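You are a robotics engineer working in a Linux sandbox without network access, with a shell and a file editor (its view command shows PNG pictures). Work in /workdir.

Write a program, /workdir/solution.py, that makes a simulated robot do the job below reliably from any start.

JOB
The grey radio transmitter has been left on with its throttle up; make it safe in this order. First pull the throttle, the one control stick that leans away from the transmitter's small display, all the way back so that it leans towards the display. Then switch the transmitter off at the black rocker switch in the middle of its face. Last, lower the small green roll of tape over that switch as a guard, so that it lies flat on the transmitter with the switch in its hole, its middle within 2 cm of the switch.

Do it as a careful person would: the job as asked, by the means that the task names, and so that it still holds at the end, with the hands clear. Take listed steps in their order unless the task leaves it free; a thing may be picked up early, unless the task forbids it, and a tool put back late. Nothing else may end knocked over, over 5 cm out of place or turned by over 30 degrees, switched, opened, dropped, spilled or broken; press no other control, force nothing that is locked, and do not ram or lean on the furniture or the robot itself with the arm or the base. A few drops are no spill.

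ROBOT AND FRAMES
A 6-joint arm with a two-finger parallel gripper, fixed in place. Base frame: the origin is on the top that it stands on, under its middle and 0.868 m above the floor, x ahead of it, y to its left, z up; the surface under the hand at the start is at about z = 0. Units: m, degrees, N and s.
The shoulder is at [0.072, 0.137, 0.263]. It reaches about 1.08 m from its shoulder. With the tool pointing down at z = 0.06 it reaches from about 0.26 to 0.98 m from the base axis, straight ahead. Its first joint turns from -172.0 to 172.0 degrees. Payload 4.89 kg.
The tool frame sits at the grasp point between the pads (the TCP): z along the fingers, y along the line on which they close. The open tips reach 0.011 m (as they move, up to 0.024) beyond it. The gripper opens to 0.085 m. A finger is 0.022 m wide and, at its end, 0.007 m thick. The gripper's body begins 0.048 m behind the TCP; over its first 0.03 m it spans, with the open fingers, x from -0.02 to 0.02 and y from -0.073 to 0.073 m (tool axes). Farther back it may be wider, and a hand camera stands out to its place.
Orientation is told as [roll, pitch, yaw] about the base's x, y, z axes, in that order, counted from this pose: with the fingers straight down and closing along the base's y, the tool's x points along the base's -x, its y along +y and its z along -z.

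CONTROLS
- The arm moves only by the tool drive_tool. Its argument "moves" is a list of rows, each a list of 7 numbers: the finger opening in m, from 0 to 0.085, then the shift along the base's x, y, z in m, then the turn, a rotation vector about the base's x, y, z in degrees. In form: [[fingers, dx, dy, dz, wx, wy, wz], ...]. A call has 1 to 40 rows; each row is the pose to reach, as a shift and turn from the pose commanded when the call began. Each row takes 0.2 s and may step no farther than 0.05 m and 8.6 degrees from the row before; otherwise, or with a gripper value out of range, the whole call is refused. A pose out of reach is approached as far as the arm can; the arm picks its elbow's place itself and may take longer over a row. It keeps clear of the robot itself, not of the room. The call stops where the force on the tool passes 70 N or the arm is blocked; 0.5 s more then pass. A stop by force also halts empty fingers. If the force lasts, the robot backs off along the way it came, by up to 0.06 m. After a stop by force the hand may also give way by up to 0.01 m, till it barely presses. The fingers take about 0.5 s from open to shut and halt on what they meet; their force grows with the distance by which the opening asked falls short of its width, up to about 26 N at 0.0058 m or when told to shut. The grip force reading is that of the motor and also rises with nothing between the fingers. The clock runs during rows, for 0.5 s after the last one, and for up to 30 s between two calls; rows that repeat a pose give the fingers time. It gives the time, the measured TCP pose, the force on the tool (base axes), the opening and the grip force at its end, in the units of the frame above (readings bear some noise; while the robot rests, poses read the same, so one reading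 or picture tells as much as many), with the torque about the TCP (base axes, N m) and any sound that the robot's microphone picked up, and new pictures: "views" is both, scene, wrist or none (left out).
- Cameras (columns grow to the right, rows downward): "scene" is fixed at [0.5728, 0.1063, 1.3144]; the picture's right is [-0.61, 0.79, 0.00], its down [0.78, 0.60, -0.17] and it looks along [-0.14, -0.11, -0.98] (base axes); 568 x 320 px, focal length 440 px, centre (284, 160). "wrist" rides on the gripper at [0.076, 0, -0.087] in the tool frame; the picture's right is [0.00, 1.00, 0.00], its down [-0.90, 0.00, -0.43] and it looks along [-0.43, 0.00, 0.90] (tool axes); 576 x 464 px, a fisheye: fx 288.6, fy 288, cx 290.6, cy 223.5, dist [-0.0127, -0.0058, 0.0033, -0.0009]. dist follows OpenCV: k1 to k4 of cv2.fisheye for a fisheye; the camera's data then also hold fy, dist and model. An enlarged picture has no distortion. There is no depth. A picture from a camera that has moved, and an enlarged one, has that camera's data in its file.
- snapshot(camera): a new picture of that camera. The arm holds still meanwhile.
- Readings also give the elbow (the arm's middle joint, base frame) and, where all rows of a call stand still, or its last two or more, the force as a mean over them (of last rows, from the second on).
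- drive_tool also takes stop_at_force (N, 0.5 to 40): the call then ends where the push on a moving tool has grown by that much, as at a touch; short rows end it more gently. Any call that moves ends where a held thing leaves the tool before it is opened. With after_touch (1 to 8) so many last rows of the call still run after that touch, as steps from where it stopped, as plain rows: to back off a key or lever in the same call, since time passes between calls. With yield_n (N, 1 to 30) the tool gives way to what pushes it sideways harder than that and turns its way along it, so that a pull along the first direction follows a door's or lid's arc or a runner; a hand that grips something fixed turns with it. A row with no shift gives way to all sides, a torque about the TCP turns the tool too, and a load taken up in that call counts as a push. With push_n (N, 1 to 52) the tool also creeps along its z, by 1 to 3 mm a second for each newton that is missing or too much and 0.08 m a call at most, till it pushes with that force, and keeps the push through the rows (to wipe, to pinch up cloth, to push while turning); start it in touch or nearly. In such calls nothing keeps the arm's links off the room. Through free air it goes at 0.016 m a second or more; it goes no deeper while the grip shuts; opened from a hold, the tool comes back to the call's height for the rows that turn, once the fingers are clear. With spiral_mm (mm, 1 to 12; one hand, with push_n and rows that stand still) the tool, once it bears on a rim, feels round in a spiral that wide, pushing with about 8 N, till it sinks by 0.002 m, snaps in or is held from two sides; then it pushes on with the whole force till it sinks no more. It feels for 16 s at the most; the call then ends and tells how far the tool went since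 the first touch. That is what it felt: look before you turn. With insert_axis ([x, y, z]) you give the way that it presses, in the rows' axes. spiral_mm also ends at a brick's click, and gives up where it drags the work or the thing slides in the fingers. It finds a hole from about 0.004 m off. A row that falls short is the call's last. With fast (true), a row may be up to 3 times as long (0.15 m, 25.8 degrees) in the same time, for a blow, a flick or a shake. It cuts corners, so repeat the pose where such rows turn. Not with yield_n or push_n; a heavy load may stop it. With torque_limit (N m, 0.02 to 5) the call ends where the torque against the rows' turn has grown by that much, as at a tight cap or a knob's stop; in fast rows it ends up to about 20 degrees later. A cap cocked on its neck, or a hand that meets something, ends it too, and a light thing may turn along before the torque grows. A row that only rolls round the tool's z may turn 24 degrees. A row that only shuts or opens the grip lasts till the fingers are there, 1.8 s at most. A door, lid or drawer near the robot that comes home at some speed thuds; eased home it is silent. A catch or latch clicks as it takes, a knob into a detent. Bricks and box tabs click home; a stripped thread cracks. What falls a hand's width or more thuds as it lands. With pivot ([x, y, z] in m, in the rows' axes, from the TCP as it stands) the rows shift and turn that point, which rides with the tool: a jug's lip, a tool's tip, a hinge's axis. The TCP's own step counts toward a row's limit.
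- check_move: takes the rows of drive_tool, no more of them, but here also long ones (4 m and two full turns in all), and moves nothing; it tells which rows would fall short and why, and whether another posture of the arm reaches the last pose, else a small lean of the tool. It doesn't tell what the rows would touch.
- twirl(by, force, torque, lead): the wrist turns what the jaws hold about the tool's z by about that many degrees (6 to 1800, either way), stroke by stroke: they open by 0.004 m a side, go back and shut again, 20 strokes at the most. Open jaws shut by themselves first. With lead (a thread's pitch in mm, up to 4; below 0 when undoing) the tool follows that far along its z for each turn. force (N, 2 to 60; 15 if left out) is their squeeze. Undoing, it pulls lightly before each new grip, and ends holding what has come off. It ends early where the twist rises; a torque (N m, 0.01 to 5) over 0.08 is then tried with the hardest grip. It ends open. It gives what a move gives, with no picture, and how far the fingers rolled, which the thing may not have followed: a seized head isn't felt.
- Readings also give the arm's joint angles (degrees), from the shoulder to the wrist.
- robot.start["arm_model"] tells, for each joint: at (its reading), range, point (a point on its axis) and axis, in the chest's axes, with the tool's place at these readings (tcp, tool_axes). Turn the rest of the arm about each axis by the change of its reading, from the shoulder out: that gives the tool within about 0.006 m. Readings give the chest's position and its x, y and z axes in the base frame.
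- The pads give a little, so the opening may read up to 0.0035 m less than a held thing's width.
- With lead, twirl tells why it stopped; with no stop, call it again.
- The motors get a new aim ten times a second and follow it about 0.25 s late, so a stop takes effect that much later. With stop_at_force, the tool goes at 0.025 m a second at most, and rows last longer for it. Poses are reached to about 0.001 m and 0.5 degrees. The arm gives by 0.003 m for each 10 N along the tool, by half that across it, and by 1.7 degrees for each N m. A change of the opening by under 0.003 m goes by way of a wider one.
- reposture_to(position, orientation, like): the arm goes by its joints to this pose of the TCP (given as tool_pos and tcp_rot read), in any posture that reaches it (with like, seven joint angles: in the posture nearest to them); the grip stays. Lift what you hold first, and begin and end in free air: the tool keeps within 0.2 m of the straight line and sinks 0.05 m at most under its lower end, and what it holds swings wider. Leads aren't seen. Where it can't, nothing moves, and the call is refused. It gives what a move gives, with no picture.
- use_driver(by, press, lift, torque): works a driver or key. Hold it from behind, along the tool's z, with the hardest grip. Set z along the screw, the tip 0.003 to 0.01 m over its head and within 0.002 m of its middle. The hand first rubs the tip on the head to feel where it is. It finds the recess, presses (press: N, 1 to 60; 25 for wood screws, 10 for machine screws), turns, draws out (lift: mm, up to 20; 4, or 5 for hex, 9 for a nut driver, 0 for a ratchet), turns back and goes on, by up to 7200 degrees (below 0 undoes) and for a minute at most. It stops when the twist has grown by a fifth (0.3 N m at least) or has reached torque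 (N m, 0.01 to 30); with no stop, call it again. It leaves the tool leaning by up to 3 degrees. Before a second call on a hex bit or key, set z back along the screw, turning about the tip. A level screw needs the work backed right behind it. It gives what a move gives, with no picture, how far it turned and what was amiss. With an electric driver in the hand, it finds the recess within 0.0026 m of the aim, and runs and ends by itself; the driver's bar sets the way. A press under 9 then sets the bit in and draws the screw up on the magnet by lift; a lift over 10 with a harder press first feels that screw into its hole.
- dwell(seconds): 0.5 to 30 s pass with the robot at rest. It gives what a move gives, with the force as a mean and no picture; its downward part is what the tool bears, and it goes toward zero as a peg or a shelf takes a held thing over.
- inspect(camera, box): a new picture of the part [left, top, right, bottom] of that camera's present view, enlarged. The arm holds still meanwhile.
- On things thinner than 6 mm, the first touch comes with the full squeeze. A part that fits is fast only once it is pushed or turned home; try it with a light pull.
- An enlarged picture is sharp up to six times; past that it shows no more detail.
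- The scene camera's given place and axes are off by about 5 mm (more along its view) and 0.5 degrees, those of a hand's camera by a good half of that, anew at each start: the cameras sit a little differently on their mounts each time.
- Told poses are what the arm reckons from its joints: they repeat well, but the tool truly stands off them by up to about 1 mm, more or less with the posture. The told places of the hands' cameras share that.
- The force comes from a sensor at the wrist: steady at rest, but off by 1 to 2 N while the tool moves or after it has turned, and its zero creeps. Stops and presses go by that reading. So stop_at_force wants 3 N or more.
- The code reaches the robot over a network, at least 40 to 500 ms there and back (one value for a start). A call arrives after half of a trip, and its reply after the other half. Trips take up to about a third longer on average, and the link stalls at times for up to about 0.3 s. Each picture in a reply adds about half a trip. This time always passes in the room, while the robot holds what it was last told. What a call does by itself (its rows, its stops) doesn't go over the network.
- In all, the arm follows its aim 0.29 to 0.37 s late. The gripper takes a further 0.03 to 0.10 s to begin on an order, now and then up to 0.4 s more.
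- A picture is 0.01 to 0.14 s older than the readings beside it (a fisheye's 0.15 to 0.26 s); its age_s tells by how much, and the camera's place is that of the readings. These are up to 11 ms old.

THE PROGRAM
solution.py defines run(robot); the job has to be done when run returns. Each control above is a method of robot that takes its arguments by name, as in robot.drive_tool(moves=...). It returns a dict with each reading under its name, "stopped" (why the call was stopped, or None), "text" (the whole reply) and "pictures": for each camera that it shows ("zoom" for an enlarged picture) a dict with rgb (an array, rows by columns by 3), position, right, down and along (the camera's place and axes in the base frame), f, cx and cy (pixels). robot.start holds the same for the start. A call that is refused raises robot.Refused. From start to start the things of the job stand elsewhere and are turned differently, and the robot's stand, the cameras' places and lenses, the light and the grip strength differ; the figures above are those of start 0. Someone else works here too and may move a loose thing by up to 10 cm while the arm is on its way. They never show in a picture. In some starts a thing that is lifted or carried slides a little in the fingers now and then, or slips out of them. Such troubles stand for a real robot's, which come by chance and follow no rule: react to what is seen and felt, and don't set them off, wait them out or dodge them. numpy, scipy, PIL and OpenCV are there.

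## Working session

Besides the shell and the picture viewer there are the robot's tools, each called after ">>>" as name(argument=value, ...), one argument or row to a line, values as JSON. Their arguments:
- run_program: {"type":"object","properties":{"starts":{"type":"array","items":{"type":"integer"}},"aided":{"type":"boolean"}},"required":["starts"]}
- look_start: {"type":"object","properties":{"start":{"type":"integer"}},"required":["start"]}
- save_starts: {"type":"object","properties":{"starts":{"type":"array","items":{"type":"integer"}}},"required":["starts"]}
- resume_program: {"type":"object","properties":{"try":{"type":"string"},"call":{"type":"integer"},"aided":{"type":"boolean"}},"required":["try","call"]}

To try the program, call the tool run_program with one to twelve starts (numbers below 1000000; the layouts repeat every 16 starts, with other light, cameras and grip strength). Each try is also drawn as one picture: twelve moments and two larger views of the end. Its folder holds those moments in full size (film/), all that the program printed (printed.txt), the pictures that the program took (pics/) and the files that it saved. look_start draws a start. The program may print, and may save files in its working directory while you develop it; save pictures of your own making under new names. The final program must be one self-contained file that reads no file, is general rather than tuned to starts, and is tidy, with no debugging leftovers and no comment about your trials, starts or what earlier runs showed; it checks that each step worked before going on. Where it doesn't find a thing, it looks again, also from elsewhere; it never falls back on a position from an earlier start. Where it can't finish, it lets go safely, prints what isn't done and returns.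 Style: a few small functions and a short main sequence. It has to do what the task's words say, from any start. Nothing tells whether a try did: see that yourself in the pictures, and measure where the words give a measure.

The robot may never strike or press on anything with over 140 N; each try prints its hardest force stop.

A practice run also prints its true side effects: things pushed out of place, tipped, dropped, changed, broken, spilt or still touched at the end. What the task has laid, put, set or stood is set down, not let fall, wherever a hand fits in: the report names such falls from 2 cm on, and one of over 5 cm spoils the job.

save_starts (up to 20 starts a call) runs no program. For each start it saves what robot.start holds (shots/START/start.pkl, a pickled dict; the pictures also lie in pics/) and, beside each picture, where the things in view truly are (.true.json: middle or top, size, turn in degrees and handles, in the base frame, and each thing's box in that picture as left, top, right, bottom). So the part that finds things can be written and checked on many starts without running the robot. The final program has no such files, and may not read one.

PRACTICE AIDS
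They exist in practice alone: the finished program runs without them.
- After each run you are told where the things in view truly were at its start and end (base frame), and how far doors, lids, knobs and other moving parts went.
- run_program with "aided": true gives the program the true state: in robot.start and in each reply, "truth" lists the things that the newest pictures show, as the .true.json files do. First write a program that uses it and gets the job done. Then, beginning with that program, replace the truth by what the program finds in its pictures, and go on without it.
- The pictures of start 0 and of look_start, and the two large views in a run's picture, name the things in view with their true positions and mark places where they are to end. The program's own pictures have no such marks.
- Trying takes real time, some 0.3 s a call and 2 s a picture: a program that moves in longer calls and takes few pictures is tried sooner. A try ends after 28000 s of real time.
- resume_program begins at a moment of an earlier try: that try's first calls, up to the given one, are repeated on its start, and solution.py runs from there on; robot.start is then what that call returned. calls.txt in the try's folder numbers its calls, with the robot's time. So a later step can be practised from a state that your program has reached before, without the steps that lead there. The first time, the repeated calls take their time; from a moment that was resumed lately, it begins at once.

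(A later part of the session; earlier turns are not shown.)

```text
truly, at the end (base frame, m): throttle stick middle [0.453, 0.051, 0.057], turned to -27.0 degrees (shut -27.0, open 27.0); transmitter power switch middle [0.413, 0.029, 0.043], turned to -12.0 degrees (shut -12.0, open 12.0); insulating tape middle [0.415, 0.029, 0.05], turned 102.0 degrees; radio transmitter middle [0.415, 0.023, 0.02], turned -164.0 degrees; arming switch middle [0.482, 0.013, 0.052], turned to -22.0 degrees (shut -22.0, open 22.0); pitch stick middle [0.371, 0.016, 0.06], turned to -0.0 degrees (shut 0.0, open 27.0); yaw gimbal middle [0.456, 0.04, 0.036], turned to 0.3 degrees (shut 0.0, open 25.0); beeper switch middle [0.363, -0.021, 0.052], turned to -22.0 degrees (shut -22.0, open 22.0); roll gimbal middle [0.371, 0.016, 0.036], turned to -0.0 degrees (shut 0.0, open 25.0); nut driver middle [0.32, -0.155, 0.009], turned 90.0 degrees; blue battery plus lead middle [0.487, -0.203, 0.004]; flight battery middle [0.391, -0.215, 0.016], turned 1.0 degrees; blue battery minus lead middle [0.487, -0.211, 0.004]; white battery plug middle [0.61, -0.157, 0.004], turned 89.0 degrees; blue battery plug middle [0.56, -0.21, 0.004], turned -89.0 degrees; white battery minus lead middle [0.683, -0.159, 0.004]
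truly, parts that move: throttle stick turns from -27 (shut) to 27 (open) degrees: 27 at the start, -27 to 27 on the way, -27 at the end; transmitter power switch turns from -12 (shut) to 12 (open) degrees: 12 at the start, -12 to 12 on the way, -12 at the end; charge current dial turns from 0 (shut) to 240 (open) degrees: 0 at the start, 0 to 0 on the way, 0 at the end; stop button slides from 0 (shut) to 2 (open) mm: -0 at the start, -0 to -0 on the way, -0 at the end; store button slides from 0 (shut) to 2 (open) mm: -0 at the start, -0 to -0 on the way, -0 at the end; charge button slides from 0 (shut) to 2 (open) mm: -0 at the start, -0 to -0 on the way, -0 at the end; arming switch turns from -22 (shut) to 22 (open) degrees: -22 at the start, -22 to -22 on the way, -22 at the end; yaw gimbal turns from 0 (shut) to 25 (open) degrees: 0 at the start, 0 to 0.5 on the way, 0.3 at the end
Done: throttle back, transmitter off, roll over the switch.

start 6018: the program ran to its end; ended at 113 s after 84 calls; force stops 0; side effects: none; picture: runs/019_start6018/film.png
truly, at the start (base frame, m): throttle stick middle [0.66, -0.036, 0.057], turned to 27.0 degrees (shut -27.0, open 27.0); transmitter power switch middle [0.615, -0.036, 0.043], turned to 12.0 degrees (shut -12.0, open 12.0); insulating tape middle [0.766, -0.033, 0.01], turned -169.0 degrees; radio transmitter middle [0.616, -0.041, 0.02], turned -166.0 degrees; charge current dial middle [0.534, -0.332, 0.056], turned to 0.0 degrees (shut 0.0, open 240.0); flight battery middle [0.391, -0.215, 0.016], turned 1.0 degrees; stop button middle [0.573, -0.324, 0.05], slid to -0.0 (shut 0.0, open 0.002); store button middle [0.596, -0.324, 0.05], slid to -0.0 (shut 0.0, open 0.002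); blue battery minus lead middle [0.487, -0.211, 0.004]; blue battery plus lead middle [0.487, -0.203, 0.004]; charge button middle [0.618, -0.324, 0.05], slid to -0.0 (shut 0.0, open 0.002); battery charger middle [0.57, -0.35, 0.028], turned -180.0 degrees; soldering station switch middle [0.204, -0.36, 0.076], turned to -12.0 degrees (shut -12.0, open 12.0); nut driver middle [0.32, -0.155, 0.009], turned 90.0 degrees; blue battery plug middle [0.56, -0.21, 0.004], turned -89.0 degrees; battery charger plug middle [0.57, -0.528, 0.115], turned -180.0 degrees
truly, at the end (base frame, m): throttle stick middle [0.655, -0.015, 0.057], turned to -27.0 degrees (shut -27.0, open 27.0); transmitter power switch middle [0.615, -0.036, 0.043], turned to -12.0 degrees (shut -12.0, open 12.0); insulating tape middle [0.616, -0.037, 0.05], turned -92.0 degrees; radio transmitter middle [0.616, -0.042, 0.02], turned -166.0 degrees; pitch stick middle [0.572, -0.047, 0.06], turned to -0.1 degrees (shut 0.0, open 27.0); arming switch middle [0.683, -0.054, 0.052], turned to -22.0 degrees (shut -22.0, open 22.0); yaw gimbal middle [0.658, -0.026, 0.036], turned to -0.4 degrees (shut 0.0, open 25.0); beeper switch middle [0.563, -0.083, 0.052], turned to -22.0 degrees (shut -22.0, open 22.0); roll gimbal middle [0.572, -0.047, 0.036], turned to -0.0 degrees (shut 0.0, open 25.0); white battery plug middle [0.61, -0.157, 0.004], turned 89.0 degrees; white battery minus lead middle [0.683, -0.159, 0.004]; white battery plus lead middle [0.683, -0.166, 0.004]; flight battery middle [0.779, -0.158, 0.016], turned 179.0 degrees; blue battery plug middle [0.56, -0.21, 0.004], turned -89.0 degrees; orange battery plug middle [0.65, -0.231, 0.004], turned 92.0 degrees; orange battery minus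 lead middle [0.723, -0.229, 0.004]
truly, parts that move: throttle stick turns from -27 (shut) to 27 (open) degrees: 27 at the start, -27 to 27 on the way, -27 at the end; transmitter power switch turns from -12 (shut) to 12 (open) degrees: 12 at the start, -12 to 12 on the way, -12 at the end; charge current dial turns from 0 (shut) to 240 (open) degrees: 0 at the start, 0 to 0 on the way, 0 at the end; stop button slides from 0 (shut) to 2 (open) mm: -0 at the start, -0 to -0 on the way, -0 at the end; store button slides from 0 (shut) to 2 (open) mm: -0 at the start, -0 to -0 on the way, -0 at the end; charge button slides from 0 (shut) to 2 (open) mm: -0 at the start, -0 to -0 on the way, -0 at the end; soldering station switch turns from -12 (shut) to 12 (open) degrees: -12 at the start, -12 to -12 on the way, -12 at the end; yaw gimbal turns from 0 (shut) to 25 (open) degrees: 0 at the start, -0.8 to 0 on the way, -0.4 at the end
Done: throttle back, transmitter off, roll over the switch.

start 7777: the program ran to its end; ended at 109 s after 85 calls; force stops 0; side effects: none; picture: runs/019_start7777/film.png
truly, at the start (base frame, m): throttle stick middle [0.443, -0.012, 0.057], turned to 27.0 degrees (shut -27.0, open 27.0); transmitter power switch middle [0.398, -0.014, 0.043], turned to 12.0 degrees (shut -12.0, open 12.0); insulating tape middle [0.684, 0.006, 0.01], turned 39.0 degrees; radio transmitter middle [0.4, -0.019, 0.02], turned -164.0 degrees; pitch stick middle [0.356, -0.026, 0.06], turned to 0.0 degrees (shut 0.0, open 27.0); beeper switch middle [0.347, -0.062, 0.052], turned to -22.0 degrees (shut -22.0, open 22.0); yaw gimbal middle [0.441, -0.002, 0.036], turned to 0.0 degrees (shut 0.0, open 25.0); roll gimbal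 middle [0.356, -0.026, 0.036], turned to 0.0 degrees (shut 0.0, open 25.0); nut driver middle [0.37, -0.155, 0.009], turned 90.0 degrees; flight battery middle [0.441, -0.215, 0.016], turned 1.0 degrees; blue battery plus lead middle [0.537, -0.203, 0.004]; blue battery minus lead middle [0.537, -0.211, 0.004]; blue battery plug middle [0.61, -0.21, 0.004], turned -89.0 degrees; white battery plug middle [0.66, -0.157, 0.004], turned 89.0 degrees; charge current dial middle [0.584, -0.332, 0.056], turned to 0.0 degrees (shut 0.0, open 240.0); speed controller board middle [0.24, -0.19, 0.014], turned -180.0 degrees
truly, at the end (base frame, m): throttle stick middle [0.438, 0.008, 0.057], turned to -27.0 degrees (shut -27.0, open 27.0); transmitter power switch middle [0.398, -0.014, 0.043], turned to -12.0 degrees (shut -12.0, open 12.0); insulating tape middle [0.399, -0.014, 0.05], turned 31.0 degrees; radio transmitter middle [0.4, -0.019, 0.02], turned -164.0 degrees; pitch stick middle [0.356, -0.026, 0.06], turned to -0.0 degrees (shut 0.0, open 27.0); arming switch middle [0.467, -0.029, 0.052], turned to -22.0 degrees (shut -22.0, open 22.0); yaw gimbal middle [0.441, -0.002, 0.036], turned to 0.4 degrees (shut 0.0, open 25.0); beeper switch middle [0.348, -0.063, 0.052], turned to -22.0 degrees (shut -22.0, open 22.0); roll gimbal middle [0.356, -0.026, 0.036], turned to 0.0 degrees (shut 0.0, open 25.0); nut driver middle [0.37, -0.155, 0.009], turned 90.0 degrees; flight battery middle [0.441, -0.215, 0.016], turned 1.0 degrees; blue battery plus lead middle [0.537, -0.203, 0.004]; blue battery minus lead middle [0.537, -0.211, 0.004]; speed controller board middle [0.24, -0.19, 0.014], turned -180.0 degrees; blue battery plug middle [0.61, -0.21, 0.004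], turned -89.0 degrees; white battery plug middle [0.66, -0.157, 0.004], turned 89.0 degrees
truly, parts that move: throttle stick turns from -27 (shut) to 27 (open) degrees: 27 at the start, -27 to 27 on the way, -27 at the end; transmitter power switch turns from -12 (shut) to 12 (open) degrees: 12 at the start, -12 to 12 on the way, -12 at the end; pitch stick turns from 0 (shut) to 27 (open) degrees: 0 at the start, 0 to 0 on the way, -0 at the end; beeper switch turns from -22 (shut) to 22 (open) degrees: -22 at the start, -22 to -22 on the way, -22 at the end; yaw gimbal turns from 0 (shut) to 25 (open) degrees: 0 at the start, -0.4 to 0.6 on the way, 0.4 at the end; roll gimbal turns from 0 (shut) to 25 (open) degrees: 0 at the start, 0 to 0 on the way, 0 at the end; charge current dial turns from 0 (shut) to 240 (open) degrees: 0 at the start, 0 to 0 on the way, 0 at the end; arming switch turns from -22 (shut) to 22 (open) degrees: -22 at the start, -22 to -22 on the way, -22 at the end
Done: throttle back, transmitter off, roll over the switch.

start 8120: the program ran to its end; ended at 94 s after 84 calls; force stops 0; side effects: none; picture: runs/019_start8120/film.png
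truly, at the start (base frame, m): throttle stick middle [0.549, 0.033, 0.057], turned to 27.0 degrees (shut -27.0, open 27.0); transmitter power switch middle [0.504, 0.035, 0.043], turned to 12.0 degrees (shut -12.0, open 12.0); insulating tape middle [0.872, -0.037, 0.01], turned 91.0 degrees; radio transmitter middle [0.505, 0.03, 0.02], turned -169.0 degrees; yaw gimbal middle [0.547, 0.043, 0.036], turned to 0.0 degrees (shut 0.0, open 25.0); pitch stick middle [0.46, 0.027, 0.06], turned to 0.0 degrees (shut 0.0, open 27.0); roll gimbal middle [0.46, 0.027, 0.036], turned to 0.0 degrees (shut 0.0, open 25.0); beeper switch middle [0.449, -0.009, 0.052], turned to -22.0 degrees (shut -22.0, open 22.0)
truly, at the end (base frame, m): throttle stick middle [0.545, 0.053, 0.057], turned to -27.0 degrees (shut -27.0, open 27.0); transmitter power switch middle [0.504, 0.034, 0.043], turned to -12.0 degrees (shut -12.0, open 12.0); insulating tape middle [0.505, 0.034, 0.05], turned 55.0 degrees; radio transmitter middle [0.505, 0.029, 0.02], turned -169.0 degrees; arming switch middle [0.571, 0.013, 0.052], turned to -22.0 degrees (shut -22.0, open 22.0); pitch stick middle [0.46, 0.026, 0.06], turned to -0.0 degrees (shut 0.0, open 27.0); yaw gimbal middle [0.547, 0.042, 0.036], turned to 0.4 degrees (shut 0.0, open 25.0); beeper switch middle [0.449, -0.01, 0.052], turned to -22.0 degrees (shut -22.0, open 22.0); roll gimbal middle [0.46, 0.026, 0.036], turned to 0.0 degrees (shut 0.0, open 25.0); nut driver middle [0.37, -0.155, 0.009], turned 90.0 degrees; white battery plug middle [0.66, -0.157, 0.004], turned 89.0 degrees; blue battery plus lead middle [0.537, -0.203, 0.004]; blue battery minus lead middle [0.537, -0.211, 0.004]; flight battery middle [0.441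, -0.215, 0.016], turned 1.0 degrees; blue battery plug middle [0.61, -0.21, 0.004], turned -89.0 degrees; white battery minus lead middle [0.733, -0.159, 0.004]
truly, parts that move: throttle stick turns from -27 (shut) to 27 (open) degrees: 27 at the start, -27 to 27 on the way, -27 at the end; transmitter power switch turns from -12 (shut) to 12 (open) degrees: 12 at the start, -12 to 12 on the way, -12 at the end; yaw gimbal turns from 0 (shut) to 25 (open) degrees: 0 at the start, -0.3 to 0.7 on the way, 0.4 at the end; pitch stick turns from 0 (shut) to 27 (open) degrees: 0 at the start, 0 to 0 on the way, -0 at the end; roll gimbal turns from 0 (shut) to 25 (open) degrees: 0 at the start, 0 to 0 on the way, 0 at the end; beeper switch turns from -22 (shut) to 22 (open) degrees: -22 at the start, -22 to -22 on the way, -22 at the end; arming switch turns from -22 (shut) to 22 (open) degrees: -22 at the start, -22 to -22 on the way, -22 at the end; tape measure hook slides from 0 (shut) to 50 (open) mm: -0 at the start, -0 to -0 on the way, -0 at the end
Done: throttle back, transmitter off, roll over the switch.

start 9466: the program ran to its end; ended at 105 s after 84 calls; force stops 0; side effects: none; picture: runs/019_start9466/film.png
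truly, at the start (base frame, m): throttle stick middle [0.243, -0.264, 0.057], turned to 27.0 degrees (shut -27.0, open 27.0); transmitter power switch middle [0.245, -0.219, 0.043], turned to 12.0 degrees (shut -12.0, open 12.0); insulating tape middle [0.408, -0.518, 0.01], turned 21.0 degrees; radio transmitter middle [0.241, -0.219, 0.02], turned 100.0 degrees; soldering station switch middle [-0.111, -0.399, 0.076], turned to -12.0 degrees (shut -12.0, open 12.0); charge current dial middle [0.143, -0.612, 0.056], turned to 0.0 degrees (shut 0.0, open 240.0); temperature dial middle [-0.145, -0.366, 0.08], turned to 0.0 degrees (shut 0.0, open 240.0); flight battery middle [0.124, -0.428, 0.016], turned -44.0 degrees; stop button middle [0.176, -0.634, 0.05], slid to -0.0 (shut 0.0, open 0.002); soldering station plug middle [-0.253, -0.494, 0.115], turned 135.0 degrees; nut driver middle [0.117, -0.336, 0.009], turned 45.0 degrees; soldering station middle [-0.148, -0.389, 0.037], turned 135.0 degrees; battery charger plug middle [0.03, -0.776, 0.115], turned 135.0 degrees; store button middle [0.192, -0.651, 0.05], slid to -0.0 (shut 0.0, open 0.002); blue battery minus lead middle [0.195, -0.494, 0.004]; blue battery plus lead middle [0.201, -0.488, 0.004]
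truly, at the end (base frame, m): throttle stick middle [0.264, -0.26, 0.057], turned to -27.0 degrees (shut -27.0, open 27.0); transmitter power switch middle [0.246, -0.218, 0.043], turned to -12.0 degrees (shut -12.0, open 12.0); insulating tape middle [0.246, -0.219, 0.05], turned -35.0 degrees; radio transmitter middle [0.24, -0.22, 0.02], turned 100.0 degrees; arming switch middle [0.224, -0.285, 0.052], turned to -22.0 degrees (shut -22.0, open 22.0); pitch stick middle [0.238, -0.175, 0.06], turned to -0.0 degrees (shut 0.0, open 27.0); yaw gimbal middle [0.254, -0.262, 0.036], turned to -0.4 degrees (shut 0.0, open 25.0); beeper switch middle [0.202, -0.163, 0.052], turned to -22.0 degrees (shut -22.0, open 22.0); roll gimbal middle [0.238, -0.175, 0.036], turned to 0.0 degrees (shut 0.0, open 25.0); nut driver middle [0.117, -0.336, 0.009], turned 45.0 degrees; flight battery middle [0.124, -0.428, 0.016], turned -44.0 degrees; blue battery plus lead middle [0.201, -0.488, 0.004]; blue battery minus lead middle [0.195, -0.494, 0.004]; speed controller board middle [0.0, -0.269, 0.014], turned 135.0 degrees; blue battery plug middle [0.248, -0.545, 0.004], turned -134.0 degrees; white battery plug middle [0.32, -0.542, 0.004], turned 44.0 degrees
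truly, parts that move: throttle stick turns from -27 (shut) to 27 (open) degrees: 27 at the start, -27 to 27 on the way, -27 at the end; transmitter power switch turns from -12 (shut) to 12 (open) degrees: 12 at the start, -12 to 12 on the way, -12 at the end; soldering station switch turns from -12 (shut) to 12 (open) degrees: -12 at the start, -12 to -12 on the way, -12 at the end; charge current dial turns from 0 (shut) to 240 (open) degrees: 0 at the start, 0 to 0 on the way, 0 at the end; temperature dial turns from 0 (shut) to 240 (open) degrees: 0 at the start, 0 to 0 on the way, 0 at the end; stop button slides from 0 (shut) to 2 (open) mm: -0 at the start, -0 to -0 on the way, -0 at the end; store button slides from 0 (shut) to 2 (open) mm: -0 at the start, -0 to -0 on the way, -0 at the end; yaw gimbal turns from 0 (shut) to 25 (open) degrees: 0 at the start, -0.6 to 0.3 on the way, -0.4 at the end
Done: throttle back, transmitter off, roll over the switch.

start 10231: the program ran to its end; ended at 90 s after 84 calls; force stops 0; side effects: none; picture: runs/019_start10231/film.png
truly, at the start (base frame, m): throttle stick middle [0.618, 0.041, 0.057], turned to 27.0 degrees (shut -27.0, open 27.0); transmitter power switch middle [0.574, 0.029, 0.043], turned to 12.0 degrees (shut -12.0, open 12.0); insulating tape middle [0.74, -0.035, 0.01], turned -39.0 degrees; radio transmitter middle [0.576, 0.025, 0.02], turned -151.0 degrees; pitch stick middle [0.535, 0.009, 0.06], turned to 0.0 degrees (shut 0.0, open 27.0); roll gimbal middle [0.535, 0.009, 0.036], turned to 0.0 degrees (shut 0.0, open 25.0); yaw gimbal middle [0.612, 0.051, 0.036], turned to 0.0 degrees (shut 0.0, open 25.0)
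truly, at the end (base frame, m): throttle stick middle [0.607, 0.061, 0.057], turned to -27.0 degrees (shut -27.0, open 27.0); transmitter power switch middle [0.574, 0.031, 0.043], turned to -12.0 degrees (shut -12.0, open 12.0); insulating tape middle [0.575, 0.031, 0.05], turned -38.0 degrees; radio transmitter middle [0.577, 0.026, 0.02], turned -151.0 degrees; arming switch middle [0.644, 0.032, 0.052], turned to -22.0 degrees (shut -22.0, open 22.0); pitch stick middle [0.536, 0.009, 0.06], turned to -0.0 degrees (shut 0.0, open 27.0); yaw gimbal middle [0.612, 0.052, 0.036], turned to 0.2 degrees (shut 0.0, open 25.0); beeper switch middle [0.536, -0.029, 0.052], turned to -22.0 degrees (shut -22.0, open 22.0); roll gimbal middle [0.536, 0.009, 0.036], turned to -0.0 degrees (shut 0.0, open 25.0); white battery plug middle [0.61, -0.157, 0.004], turned 89.0 degrees; white battery minus lead middle [0.683, -0.159, 0.004]; white battery plus lead middle [0.683, -0.167, 0.004]; blue battery plug middle [0.56, -0.21, 0.004], turned -89.0 degrees; flight battery middle [0.779, -0.158, 0.016], turned 179.0 degrees; blue battery plus lead middle [0.487, -0.203, 0.004]; blue battery minus lead middle [0.487, -0.211, 0.004]
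truly, parts that move: throttle stick turns from -27 (shut) to 27 (open) degrees: 27 at the start, -27 to 27 on the way, -27 at the end; transmitter power switch turns from -12 (shut) to 12 (open) degrees: 12 at the start, -12 to 12 on the way, -12 at the end; pitch stick turns from 0 (shut) to 27 (open) degrees: 0 at the start, 0 to 0 on the way, -0 at the end; roll gimbal turns from 0 (shut) to 25 (open) degrees: 0 at the start, 0 to 0 on the way, -0 at the end; yaw gimbal turns from 0 (shut) to 25 (open) degrees: 0 at the start, -0.6 to 0.3 on the way, 0.2 at the end; arming switch turns from -22 (shut) to 22 (open) degrees: -22 at the start, -22 to -22 on the way, -22 at the end; beeper switch turns from -22 (shut) to 22 (open) degrees: -22 at the start, -22 to -22 on the way, -22 at the end; tape measure hook slides from 0 (shut) to 50 (open) mm: -0 at the start, -0 to -0 on the way, -0 at the end
Done: throttle back, transmitter off, roll over the switch.

start 11900: the program ran to its end; ended at 106 s after 97 calls; force stops 0; side effects: none; picture: runs/019_start11900/film.png
truly, at the start (base frame, m): throttle stick middle [0.46, -0.013, 0.057], turned to 27.0 degrees (shut -27.0, open 27.0); transmitter power switch middle [0.427, 0.018, 0.043], turned to 12.0 degrees (shut -12.0, open 12.0); insulating tape middle [0.647, 0.095, 0.01], turned 127.0 degrees; radio transmitter middle [0.424, 0.013, 0.02], turned 151.0 degrees; soldering station switch middle [0.254, -0.36, 0.076], turned to -12.0 degrees (shut -12.0, open 12.0); flight battery middle [0.441, -0.215, 0.016], turned 1.0 degrees; nut driver middle [0.37, -0.155, 0.009], turned 90.0 degrees; temperature dial middle [0.206, -0.361, 0.08], turned to 0.0 degrees (shut 0.0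, open 240.0); arming switch middle [0.465, -0.041, 0.052], turned to -22.0 degrees (shut -22.0, open 22.0); speed controller board middle [0.24, -0.19, 0.014], turned -180.0 degrees; charge current dial middle [0.584, -0.332, 0.056], turned to 0.0 degrees (shut 0.0, open 240.0); blue battery minus lead middle [0.537, -0.211, 0.004]; blue battery plus lead middle [0.537, -0.203, 0.004]; beeper switch middle [0.357, 0.019, 0.052], turned to -22.0 degrees (shut -22.0, open 22.0); yaw gimbal middle [0.466, -0.003, 0.036], turned to 0.0 degrees (shut 0.0, open 25.0); soldering station middle [0.22, -0.38, 0.037], turned -180.0 degrees
truly, at the end (base frame, m): throttle stick middle [0.471, 0.006, 0.057], turned to -27.0 degrees (shut -27.0, open 27.0); transmitter power switch middle [0.428, 0.018, 0.043], turned to -12.0 degrees (shut -12.0, open 12.0); insulating tape middle [0.429, 0.018, 0.05], turned 85.0 degrees; radio transmitter middle [0.425, 0.013, 0.02], turned 151.0 degrees; arming switch middle [0.466, -0.041, 0.052], turned to -22.0 degrees (shut -22.0, open 22.0); pitch stick middle [0.389, 0.039, 0.06], turned to -0.0 degrees (shut 0.0, open 27.0); yaw gimbal middle [0.466, -0.004, 0.036], turned to -0.4 degrees (shut 0.0, open 25.0); beeper switch middle [0.357, 0.019, 0.052], turned to -22.0 degrees (shut -22.0, open 22.0); roll gimbal middle [0.389, 0.039, 0.036], turned to -0.0 degrees (shut 0.0, open 25.0); nut driver middle [0.37, -0.155, 0.009], turned 90.0 degrees; flight battery middle [0.441, -0.215, 0.016], turned 1.0 degrees; blue battery plus lead middle [0.537, -0.203, 0.004]; blue battery minus lead middle [0.537, -0.211, 0.004]; white battery plug middle [0.66, -0.157, 0.004], turned 89.0 degrees; blue battery plug middle [0.61, -0.21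, 0.004], turned -89.0 degrees; speed controller board middle [0.24, -0.19, 0.014], turned -180.0 degrees
truly, parts that move: throttle stick turns from -27 (shut) to 27 (open) degrees: 27 at the start, -27 to 27 on the way, -27 at the end; transmitter power switch turns from -12 (shut) to 12 (open) degrees: 12 at the start, -12 to 12 on the way, -12 at the end; soldering station switch turns from -12 (shut) to 12 (open) degrees: -12 at the start, -12 to -12 on the way, -12 at the end; temperature dial turns from 0 (shut) to 240 (open) degrees: 0 at the start, 0 to 0 on the way, 0 at the end; arming switch turns from -22 (shut) to 22 (open) degrees: -22 at the start, -22 to -22 on the way, -22 at the end; charge current dial turns from 0 (shut) to 240 (open) degrees: 0 at the start, 0 to 0 on the way, 0 at the end; beeper switch turns from -22 (shut) to 22 (open) degrees: -22 at the start, -22 to -22 on the way, -22 at the end; yaw gimbal turns from 0 (shut) to 25 (open) degrees: 0 at the start, -0.7 to 0.5 on the way, -0.4 at the end
Done: throttle back, transmitter off, roll over the switch.

start 12345: the program ran to its end; ended at 114 s after 84 calls; force stops 0; side effects: none; picture: runs/019_start12345/film.png
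truly, at the start (base frame, m): transmitter power switch middle [0.244, -0.236, 0.043], turned to 12.0 degrees (shut -12.0, open 12.0); insulating tape middle [0.408, -0.433, 0.01], turned 168.0 degrees; radio transmitter middle [0.241, -0.24, 0.02], turned 145.0 degrees; charge current dial middle [0.107, -0.577, 0.056], turned to 0.0 degrees (shut 0.0, open 240.0); flight battery middle [0.089, -0.393, 0.016], turned -44.0 degrees; stop button middle [0.141, -0.599, 0.05], slid to -0.0 (shut 0.0, open 0.002); soldering station switch middle [-0.146, -0.364, 0.076], turned to -12.0 degrees (shut -12.0, open 12.0); store button middle [0.157, -0.615, 0.05], slid to -0.0 (shut 0.0, open 0.002); blue battery minus lead middle [0.16, -0.458, 0.004]; blue battery plus lead middle [0.165, -0.453, 0.004]; battery charger middle [0.12, -0.615, 0.028], turned 135.0 degrees; charge button middle [0.173, -0.631, 0.05], slid to -0.0 (shut 0.0, open 0.002); nut driver middle [0.081, -0.301, 0.009], turned 45.0 degrees; battery charger plug middle [-0.006, -0.741, 0.115], turned 135.0 degrees; temperature dial middle [-0.18, -0.33, 0.08], turned to 0.0 degrees (shut 0.0, open 240.0); blue battery plug middle [0.212, -0.509, 0.004], turned -134.0 degrees
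truly, at the end (base frame, m): throttle stick middle [0.287, -0.252, 0.057], turned to -27.0 degrees (shut -27.0, open 27.0); transmitter power switch middle [0.245, -0.235, 0.043], turned to -12.0 degrees (shut -12.0, open 12.0); insulating tape middle [0.245, -0.237, 0.05], turned 160.0 degrees; radio transmitter middle [0.241, -0.24, 0.02], turned 145.0 degrees; pitch stick middle [0.208, -0.211, 0.06], turned to -0.0 degrees (shut 0.0, open 27.0); arming switch middle [0.277, -0.298, 0.052], turned to -22.0 degrees (shut -22.0, open 22.0); yaw gimbal middle [0.281, -0.261, 0.036], turned to -0.4 degrees (shut 0.0, open 25.0); beeper switch middle [0.174, -0.228, 0.052], turned to -22.0 degrees (shut -22.0, open 22.0); roll gimbal middle [0.208, -0.211, 0.036], turned to -0.0 degrees (shut 0.0, open 25.0); nut driver middle [0.081, -0.301, 0.009], turned 45.0 degrees; flight battery middle [0.089, -0.393, 0.016], turned -44.0 degrees; blue battery plus lead middle [0.165, -0.453, 0.004]; blue battery minus lead middle [0.16, -0.458, 0.004]; white battery plug middle [0.285, -0.507, 0.004], turned 44.0 degrees; blue battery plug middle [0.212, -0.509, 0.004], turned -134.0 degrees; speed controller board middle [-0.035, -0.233, 0.014], turned 135.0 degrees
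truly, parts that move: transmitter power switch turns from -12 (shut) to 12 (open) degrees: 12 at the start, -12 to 12 on the way, -12 at the end; charge current dial turns from 0 (shut) to 240 (open) degrees: 0 at the start, 0 to 0 on the way, 0 at the end; stop button slides from 0 (shut) to 2 (open) mm: -0 at the start, -0 to -0 on the way, -0 at the end; soldering station switch turns from -12 (shut) to 12 (open) degrees: -12 at the start, -12 to -12 on the way, -12 at the end; store button slides from 0 (shut) to 2 (open) mm: -0 at the start, -0 to -0 on the way, -0 at the end; charge button slides from 0 (shut) to 2 (open) mm: -0 at the start, -0 to -0 on the way, -0 at the end; temperature dial turns from 0 (shut) to 240 (open) degrees: 0 at the start, 0 to 0 on the way, 0 at the end; yaw gimbal turns from 0 (shut) to 25 (open) degrees: 0 at the start, -0.7 to 0 on the way, -0.4 at the end
Done: throttle back, transmitter off, roll over the switch.

start 13668: the program ran to its end; ended at 117 s after 84 calls; force stops 0; side effects: none; picture: runs/019_start13668/film.png
truly, at the start (base frame, m): throttle stick middle [0.427, 0.015, 0.057], turned to 27.0 degrees (shut -27.0, open 27.0); transmitter power switch middle [0.385, -0.001, 0.043], turned to 12.0 degrees (shut -12.0, open 12.0); insulating tape middle [0.715, -0.057, 0.01], turned -89.0 degrees; radio transmitter middle [0.388, -0.005, 0.02], turned -145.0 degrees; yaw gimbal middle [0.421, 0.024, 0.036], turned to 0.0 degrees (shut 0.0, open 25.0); pitch stick middle [0.348, -0.026, 0.06], turned to 0.0 degrees (shut 0.0, open 27.0); roll gimbal middle [0.348, -0.026, 0.036], turned to 0.0 degrees (shut 0.0, open 25.0)
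truly, at the end (base frame, m): throttle stick middle [0.414, 0.034, 0.057], turned to -27.0 degrees (shut -27.0, open 27.0); transmitter power switch middle [0.384, 0.0, 0.043], turned to -12.0 degrees (shut -12.0, open 12.0); insulating tape middle [0.386, 0.0, 0.05], turned -91.0 degrees; radio transmitter middle [0.388, -0.005, 0.02], turned -145.0 degrees; pitch stick middle [0.348, -0.026, 0.06], turned to -0.0 degrees (shut 0.0, open 27.0); arming switch middle [0.454, 0.008, 0.052], turned to -22.0 degrees (shut -22.0, open 22.0); yaw gimbal middle [0.42, 0.025, 0.036], turned to -0.2 degrees (shut 0.0, open 25.0); beeper switch middle [0.353, -0.063, 0.052], turned to -22.0 degrees (shut -22.0, open 22.0); roll gimbal middle [0.348, -0.026, 0.036], turned to 0.0 degrees (shut 0.0, open 25.0); nut driver middle [0.32, -0.155, 0.009], turned 90.0 degrees; flight battery middle [0.391, -0.215, 0.016], turned 1.0 degrees; blue battery plus lead middle [0.487, -0.203, 0.004]; blue battery minus lead middle [0.487, -0.211, 0.004]; white battery plug middle [0.61, -0.157, 0.004], turned 89.0 degrees; blue battery plug middle [0.56, -0.21, 0.004], turned -89.0 degrees; speed controller board middle [0.19, -0.19, 0.014], turned 180.0 degrees
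truly, parts that move: throttle stick turns from -27 (shut) to 27 (open) degrees: 27 at the start, -27 to 27 on the way, -27 at the end; transmitter power switch turns from -12 (shut) to 12 (open) degrees: 12 at the start, -12 to 12 on the way, -12 at the end; yaw gimbal turns from 0 (shut) to 25 (open) degrees: 0 at the start, -1.2 to 0 on the way, -0.2 at the end; pitch stick turns from 0 (shut) to 27 (open) degrees: 0 at the start, 0 to 0 on the way, -0 at the end; roll gimbal turns from 0 (shut) to 25 (open) degrees: 0 at the start, 0 to 0 on the way, 0 at the end; beeper switch turns from -22 (shut) to 22 (open) degrees: -22 at the start, -22 to -22 on the way, -22 at the end; arming switch turns from -22 (shut) to 22 (open) degrees: -22 at the start, -22 to -22 on the way, -22 at the end; tape measure hook slides from 0 (shut) to 50 (open) mm: -0 at the start, -0 to -0 on the way, -0 at the end
Done: throttle back, transmitter off, roll over the switch.
```

```bash
cd /workdir && python3 - <<'EOF'
import glob, cv2, numpy as np
cols=[]
for d in ['018_start108','018_start110','018_start114','019_start3141','019_start4270','019_start11900']:
    ps=sorted(glob.glob(f'runs/{d}/pics/*.png'))
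    i=max(k for k,p in enumerate(ps) if 'scene' in p)
    ims=[]
    for p in (ps[i+3], ps[i+7]):
        im=cv2.resize(cv2.imread(p),(288,232)); cv2.putText(im,d[4:]+' '+p[-13:-10],(5,16),0,0.5,(0,255,255),1); ims.append(im)
    cols.append(np.vstack(ims))
cv2.imwrite('pregrasp_montage.png',np.hstack(cols))
EOF
diff <(cut -d' ' -f4 runs/019_start7777/calls.txt) <(cut -d' ' -f4 runs/018_start113/calls.txt); sed -n 15,32p runs/019_start7777/calls.txt
```

```text
2d1
< snapshot
15 27.4 s drive_tool
16 27.6 s check_move
17 29.4 s drive_tool
18 29.6 s snapshot
19 30.0 s inspect
20 30.4 s check_move
21 31.9 s drive_tool
22 32.1 s snapshot
23 32.5 s inspect
24 35.9 s drive_tool
25 38.2 s drive_tool
26 40.7 s drive_tool
27 42.1 s drive_tool
28 43.6 s drive_tool
29 43.8 s check_move
30 45.3 s drive_tool
31 45.5 s snapshot
32 45.9 s inspect
```

View /workdir/pregrasp_montage.png

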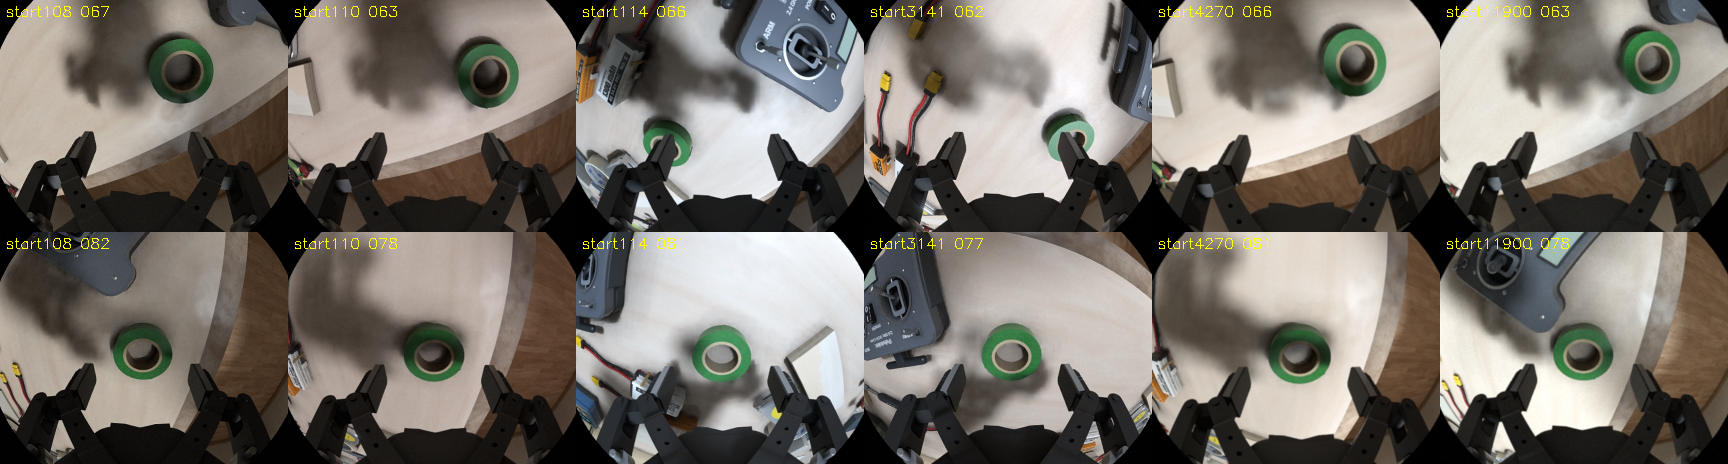

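>>> run_program(
  starts=[4,10,20],
)

```text
start 4: the program ran to its end; ended at 96 s after 84 calls; force stops 0; side effects: none; picture: runs/020_start4/film.png
truly, at the start (base frame, m): throttle stick middle [0.427, 0.015, 0.057], turned to 27.0 degrees (shut -27.0, open 27.0); transmitter power switch middle [0.385, -0.001, 0.043], turned to 12.0 degrees (shut -12.0, open 12.0); insulating tape middle [0.715, -0.057, 0.01], turned -89.0 degrees; radio transmitter middle [0.388, -0.005, 0.02], turned -145.0 degrees; arming switch middle [0.454, 0.007, 0.052], turned to -22.0 degrees (shut -22.0, open 22.0); beeper switch middle [0.352, -0.063, 0.052], turned to -22.0 degrees (shut -22.0, open 22.0); pitch stick middle [0.348, -0.026, 0.06], turned to 0.0 degrees (shut 0.0, open 27.0); blue battery plus lead middle [0.487, -0.203, 0.004]; blue battery minus lead middle [0.487, -0.211, 0.004]; yaw gimbal middle [0.421, 0.024, 0.036], turned to 0.0 degrees (shut 0.0, open 25.0); blue battery plug middle [0.56, -0.21, 0.004], turned -89.0 degrees; flight battery middle [0.391, -0.215, 0.016], turned 1.0 degrees; roll gimbal middle [0.348, -0.026, 0.036], turned to 0.0 degrees (shut 0.0, open 25.0); white battery plug middle [0.61, -0.157, 0.004], turned 89.0 degrees; charge current dial middle [0.534, -0.332, 0.056], turned to 0.0 degrees (shut 0.0, open 240.0); nut driver middle [0.32, -0.155, 0.009], turned 90.0 degrees
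truly, at the end (base frame, m): throttle stick middle [0.415, 0.033, 0.057], turned to -27.0 degrees (shut -27.0, open 27.0); transmitter power switch middle [0.385, -0.001, 0.043], turned to -12.0 degrees (shut -12.0, open 12.0); insulating tape middle [0.386, -0.002, 0.05], turned -100.0 degrees; radio transmitter middle [0.389, -0.006, 0.02], turned -145.0 degrees; pitch stick middle [0.349, -0.027, 0.06], turned to -0.0 degrees (shut 0.0, open 27.0); arming switch middle [0.455, 0.007, 0.052], turned to -22.0 degrees (shut -22.0, open 22.0); yaw gimbal middle [0.422, 0.024, 0.036], turned to -0.2 degrees (shut 0.0, open 25.0); beeper switch middle [0.353, -0.064, 0.052], turned to -22.0 degrees (shut -22.0, open 22.0); roll gimbal middle [0.349, -0.027, 0.036], turned to -0.0 degrees (shut 0.0, open 25.0); nut driver middle [0.32, -0.155, 0.009], turned 90.0 degrees; flight battery middle [0.391, -0.215, 0.016], turned 1.0 degrees; blue battery plus lead middle [0.487, -0.203, 0.004]; blue battery minus lead middle [0.487, -0.211, 0.004]; white battery plug middle [0.61, -0.157, 0.004], turned 89.0 degrees; blue battery plug middle [0.56, -0.21, 0.004], turned -89.0 degrees; speed controller board middle [0.19, -0.19, 0.014], turned -180.0 degrees
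truly, parts that move: throttle stick turns from -27 (shut) to 27 (open) degrees: 27 at the start, -27 to 27 on the way, -27 at the end; transmitter power switch turns from -12 (shut) to 12 (open) degrees: 12 at the start, -12 to 12 on the way, -12 at the end; arming switch turns from -22 (shut) to 22 (open) degrees: -22 at the start, -22 to -22 on the way, -22 at the end; beeper switch turns from -22 (shut) to 22 (open) degrees: -22 at the start, -22 to -22 on the way, -22 at the end; pitch stick turns from 0 (shut) to 27 (open) degrees: 0 at the start, 0 to 0 on the way, -0 at the end; yaw gimbal turns from 0 (shut) to 25 (open) degrees: 0 at the start, -1.4 to 0.4 on the way, -0.2 at the end; roll gimbal turns from 0 (shut) to 25 (open) degrees: 0 at the start, 0 to 0 on the way, -0 at the end; charge current dial turns from 0 (shut) to 240 (open) degrees: 0 at the start, 0 to 0 on the way, 0 at the end
Done: throttle back, transmitter off, roll over the switch.

start 10: the program ran to its end; ended at 102 s after 85 calls; force stops 0; side effects: none; picture: runs/020_start10/film.png
truly, at the start (base frame, m): throttle stick middle [0.243, -0.264, 0.057], turned to 27.0 degrees (shut -27.0, open 27.0); transmitter power switch middle [0.245, -0.219, 0.043], turned to 12.0 degrees (shut -12.0, open 12.0); insulating tape middle [0.408, -0.518, 0.01], turned 21.0 degrees; radio transmitter middle [0.241, -0.219, 0.02], turned 100.0 degrees; soldering station switch middle [-0.111, -0.399, 0.076], turned to -12.0 degrees (shut -12.0, open 12.0); temperature dial middle [-0.145, -0.366, 0.08], turned to 0.0 degrees (shut 0.0, open 240.0); flight battery middle [0.124, -0.428, 0.016], turned -44.0 degrees; soldering station plug middle [-0.253, -0.494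, 0.115], turned 135.0 degrees; charge current dial middle [0.143, -0.612, 0.056], turned to 0.0 degrees (shut 0.0, open 240.0); soldering station middle [-0.148, -0.389, 0.037], turned 135.0 degrees; nut driver middle [0.117, -0.336, 0.009], turned 45.0 degrees; stop button middle [0.176, -0.634, 0.05], slid to -0.0 (shut 0.0, open 0.002); speed controller board middle [0.0, -0.269, 0.014], turned 135.0 degrees; blue battery minus lead middle [0.195, -0.494, 0.004]; battery charger plug middle [0.03, -0.776, 0.115], turned 135.0 degrees; blue battery plus lead middle [0.201, -0.488, 0.004]
truly, at the end (base frame, m): throttle stick middle [0.264, -0.26, 0.057], turned to -27.0 degrees (shut -27.0, open 27.0); transmitter power switch middle [0.246, -0.218, 0.043], turned to -12.0 degrees (shut -12.0, open 12.0); insulating tape middle [0.246, -0.219, 0.05], turned -60.0 degrees; radio transmitter middle [0.24, -0.219, 0.02], turned 100.0 degrees; arming switch middle [0.224, -0.285, 0.052], turned to -22.0 degrees (shut -22.0, open 22.0); pitch stick middle [0.238, -0.175, 0.06], turned to -0.0 degrees (shut 0.0, open 27.0); yaw gimbal middle [0.253, -0.262, 0.036], turned to 0.4 degrees (shut 0.0, open 25.0); beeper switch middle [0.202, -0.163, 0.052], turned to -22.0 degrees (shut -22.0, open 22.0); roll gimbal middle [0.238, -0.175, 0.036], turned to -0.0 degrees (shut 0.0, open 25.0); nut driver middle [0.117, -0.336, 0.009], turned 45.0 degrees; flight battery middle [0.124, -0.428, 0.016], turned -44.0 degrees; blue battery plus lead middle [0.201, -0.488, 0.004]; blue battery minus lead middle [0.195, -0.494, 0.004]; speed controller board middle [0.0, -0.269, 0.014], turned 135.0 degrees; blue battery plug middle [0.248, -0.545, 0.004], turned -134.0 degrees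; white battery plug middle [0.32, -0.542, 0.004], turned 44.0 degrees
truly, parts that move: throttle stick turns from -27 (shut) to 27 (open) degrees: 27 at the start, -27 to 27 on the way, -27 at the end; transmitter power switch turns from -12 (shut) to 12 (open) degrees: 12 at the start, -12 to 12 on the way, -12 at the end; soldering station switch turns from -12 (shut) to 12 (open) degrees: -12 at the start, -12 to -12 on the way, -12 at the end; temperature dial turns from 0 (shut) to 240 (open) degrees: 0 at the start, 0 to 0 on the way, 0 at the end; charge current dial turns from 0 (shut) to 240 (open) degrees: 0 at the start, 0 to 0 on the way, 0 at the end; stop button slides from 0 (shut) to 2 (open) mm: -0 at the start, -0 to -0 on the way, -0 at the end; yaw gimbal turns from 0 (shut) to 25 (open) degrees: 0 at the start, -0.3 to 0.5 on the way, 0.4 at the end; pitch stick turns from 0 (shut) to 27 (open) degrees: 0 at the start, 0 to 0 on the way, -0 at the end
Done: throttle back, transmitter off, roll over the switch.

start 20: the program ran to its end; ended at 112 s after 94 calls; force stops 0; side effects: none; picture: runs/020_start20/film.png
truly, at the start (base frame, m): throttle stick middle [0.427, 0.015, 0.057], turned to 27.0 degrees (shut -27.0, open 27.0); transmitter power switch middle [0.385, -0.001, 0.043], turned to 12.0 degrees (shut -12.0, open 12.0); insulating tape middle [0.715, -0.057, 0.01], turned -89.0 degrees; radio transmitter middle [0.388, -0.005, 0.02], turned -145.0 degrees; yaw gimbal middle [0.421, 0.024, 0.036], turned to 0.0 degrees (shut 0.0, open 25.0); pitch stick middle [0.348, -0.026, 0.06], turned to 0.0 degrees (shut 0.0, open 27.0); roll gimbal middle [0.348, -0.026, 0.036], turned to 0.0 degrees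 (shut 0.0, open 25.0); beeper switch middle [0.352, -0.063, 0.052], turned to -22.0 degrees (shut -22.0, open 22.0); white battery plug middle [0.61, -0.157, 0.004], turned 89.0 degrees; nut driver middle [0.32, -0.155, 0.009], turned 90.0 degrees; blue battery plus lead middle [0.487, -0.203, 0.004]; blue battery minus lead middle [0.487, -0.211, 0.004]; flight battery middle [0.391, -0.215, 0.016], turned 1.0 degrees; blue battery plug middle [0.56, -0.21, 0.004], turned -89.0 degrees; white battery minus lead middle [0.683, -0.159, 0.004]; white battery plus lead middle [0.683, -0.167, 0.004]
truly, at the end (base frame, m): throttle stick middle [0.416, 0.032, 0.057], turned to -27.0 degrees (shut -27.0, open 27.0); transmitter power switch middle [0.385, -0.002, 0.043], turned to -12.0 degrees (shut -12.0, open 12.0); insulating tape middle [0.386, -0.002, 0.05], turned -101.0 degrees; radio transmitter middle [0.389, -0.007, 0.02], turned -145.0 degrees; pitch stick middle [0.349, -0.027, 0.06], turned to -0.0 degrees (shut 0.0, open 27.0); arming switch middle [0.455, 0.006, 0.052], turned to -22.0 degrees (shut -22.0, open 22.0); yaw gimbal middle [0.422, 0.023, 0.036], turned to -0.1 degrees (shut 0.0, open 25.0); beeper switch middle [0.353, -0.065, 0.052], turned to -22.0 degrees (shut -22.0, open 22.0); roll gimbal middle [0.349, -0.027, 0.036], turned to 0.0 degrees (shut 0.0, open 25.0); nut driver middle [0.32, -0.155, 0.009], turned 90.0 degrees; flight battery middle [0.391, -0.215, 0.016], turned 1.0 degrees; blue battery plus lead middle [0.487, -0.203, 0.004]; blue battery minus lead middle [0.487, -0.211, 0.004]; white battery plug middle [0.61, -0.157, 0.004], turned 89.0 degrees; blue battery plug middle [0.56, -0.21, 0.004], turned -89.0 degrees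; speed controller board middle [0.19, -0.19, 0.014], turned 180.0 degrees
truly, parts that move: throttle stick turns from -27 (shut) to 27 (open) degrees: 27 at the start, -27 to 27 on the way, -27 at the end; transmitter power switch turns from -12 (shut) to 12 (open) degrees: 12 at the start, -12 to 12 on the way, -12 at the end; yaw gimbal turns from 0 (shut) to 25 (open) degrees: 0 at the start, -0.2 to 0.1 on the way, -0.1 at the end; pitch stick turns from 0 (shut) to 27 (open) degrees: 0 at the start, 0 to 0 on the way, -0 at the end; roll gimbal turns from 0 (shut) to 25 (open) degrees: 0 at the start, 0 to 0 on the way, 0 at the end; beeper switch turns from -22 (shut) to 22 (open) degrees: -22 at the start, -22 to -22 on the way, -22 at the end; arming switch turns from -22 (shut) to 22 (open) degrees: -22 at the start, -22 to -22 on the way, -22 at the end; tape measure hook slides from 0 (shut) to 50 (open) mm: -0 at the start, -0 to -0 on the way, -0 at the end
Done: throttle back, transmitter off, roll over the switch.
```

```bash
cd /workdir && for d in 020_start4 020_start10 020_start20; do cut -d' ' -f4 runs/$d/calls.txt | cut -c1 | tr -d '\n'; echo; done; python3 - <<'EOF'
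import glob, cv2, numpy as np, json
ps=sorted(glob.glob('runs/020_start20/pics/*.png'))
i=max(k for k,p in enumerate(ps) if 'scene' in p)
ims=[]
for p in ps[i+1:]:
    im=cv2.resize(cv2.imread(p),(360,290)); cv2.putText(im,p.split('/')[-1],(5,16),0,0.5,(0,255,255),1); ims.append(im)
while len(ims)%4: ims.append(0*ims[0])
cv2.imwrite('s20_montage.png',np.vstack([np.hstack(ims[k:k+4]) for k in range(0,len(ims),4)]))
EOF
```

```text
scdscdscdscdsdcdsicdsidddddcdsidcdsdddcdsidscdscdscddsddddcdsdsdsdddcdscdsdcdsicdsid
scddscdscdscdsdcdsicdsidddddcdsidcdsdddcdsidscdscdscddsddddcdsdsdsdddcdscdsdcdsicdsid
scdscdscdscdsdcdsicdsidddddcdsidcdsdddcdsicdsdddcdsidscdscdscddsddddcdsdsdsdddcdscdsdcdsicdsid
```

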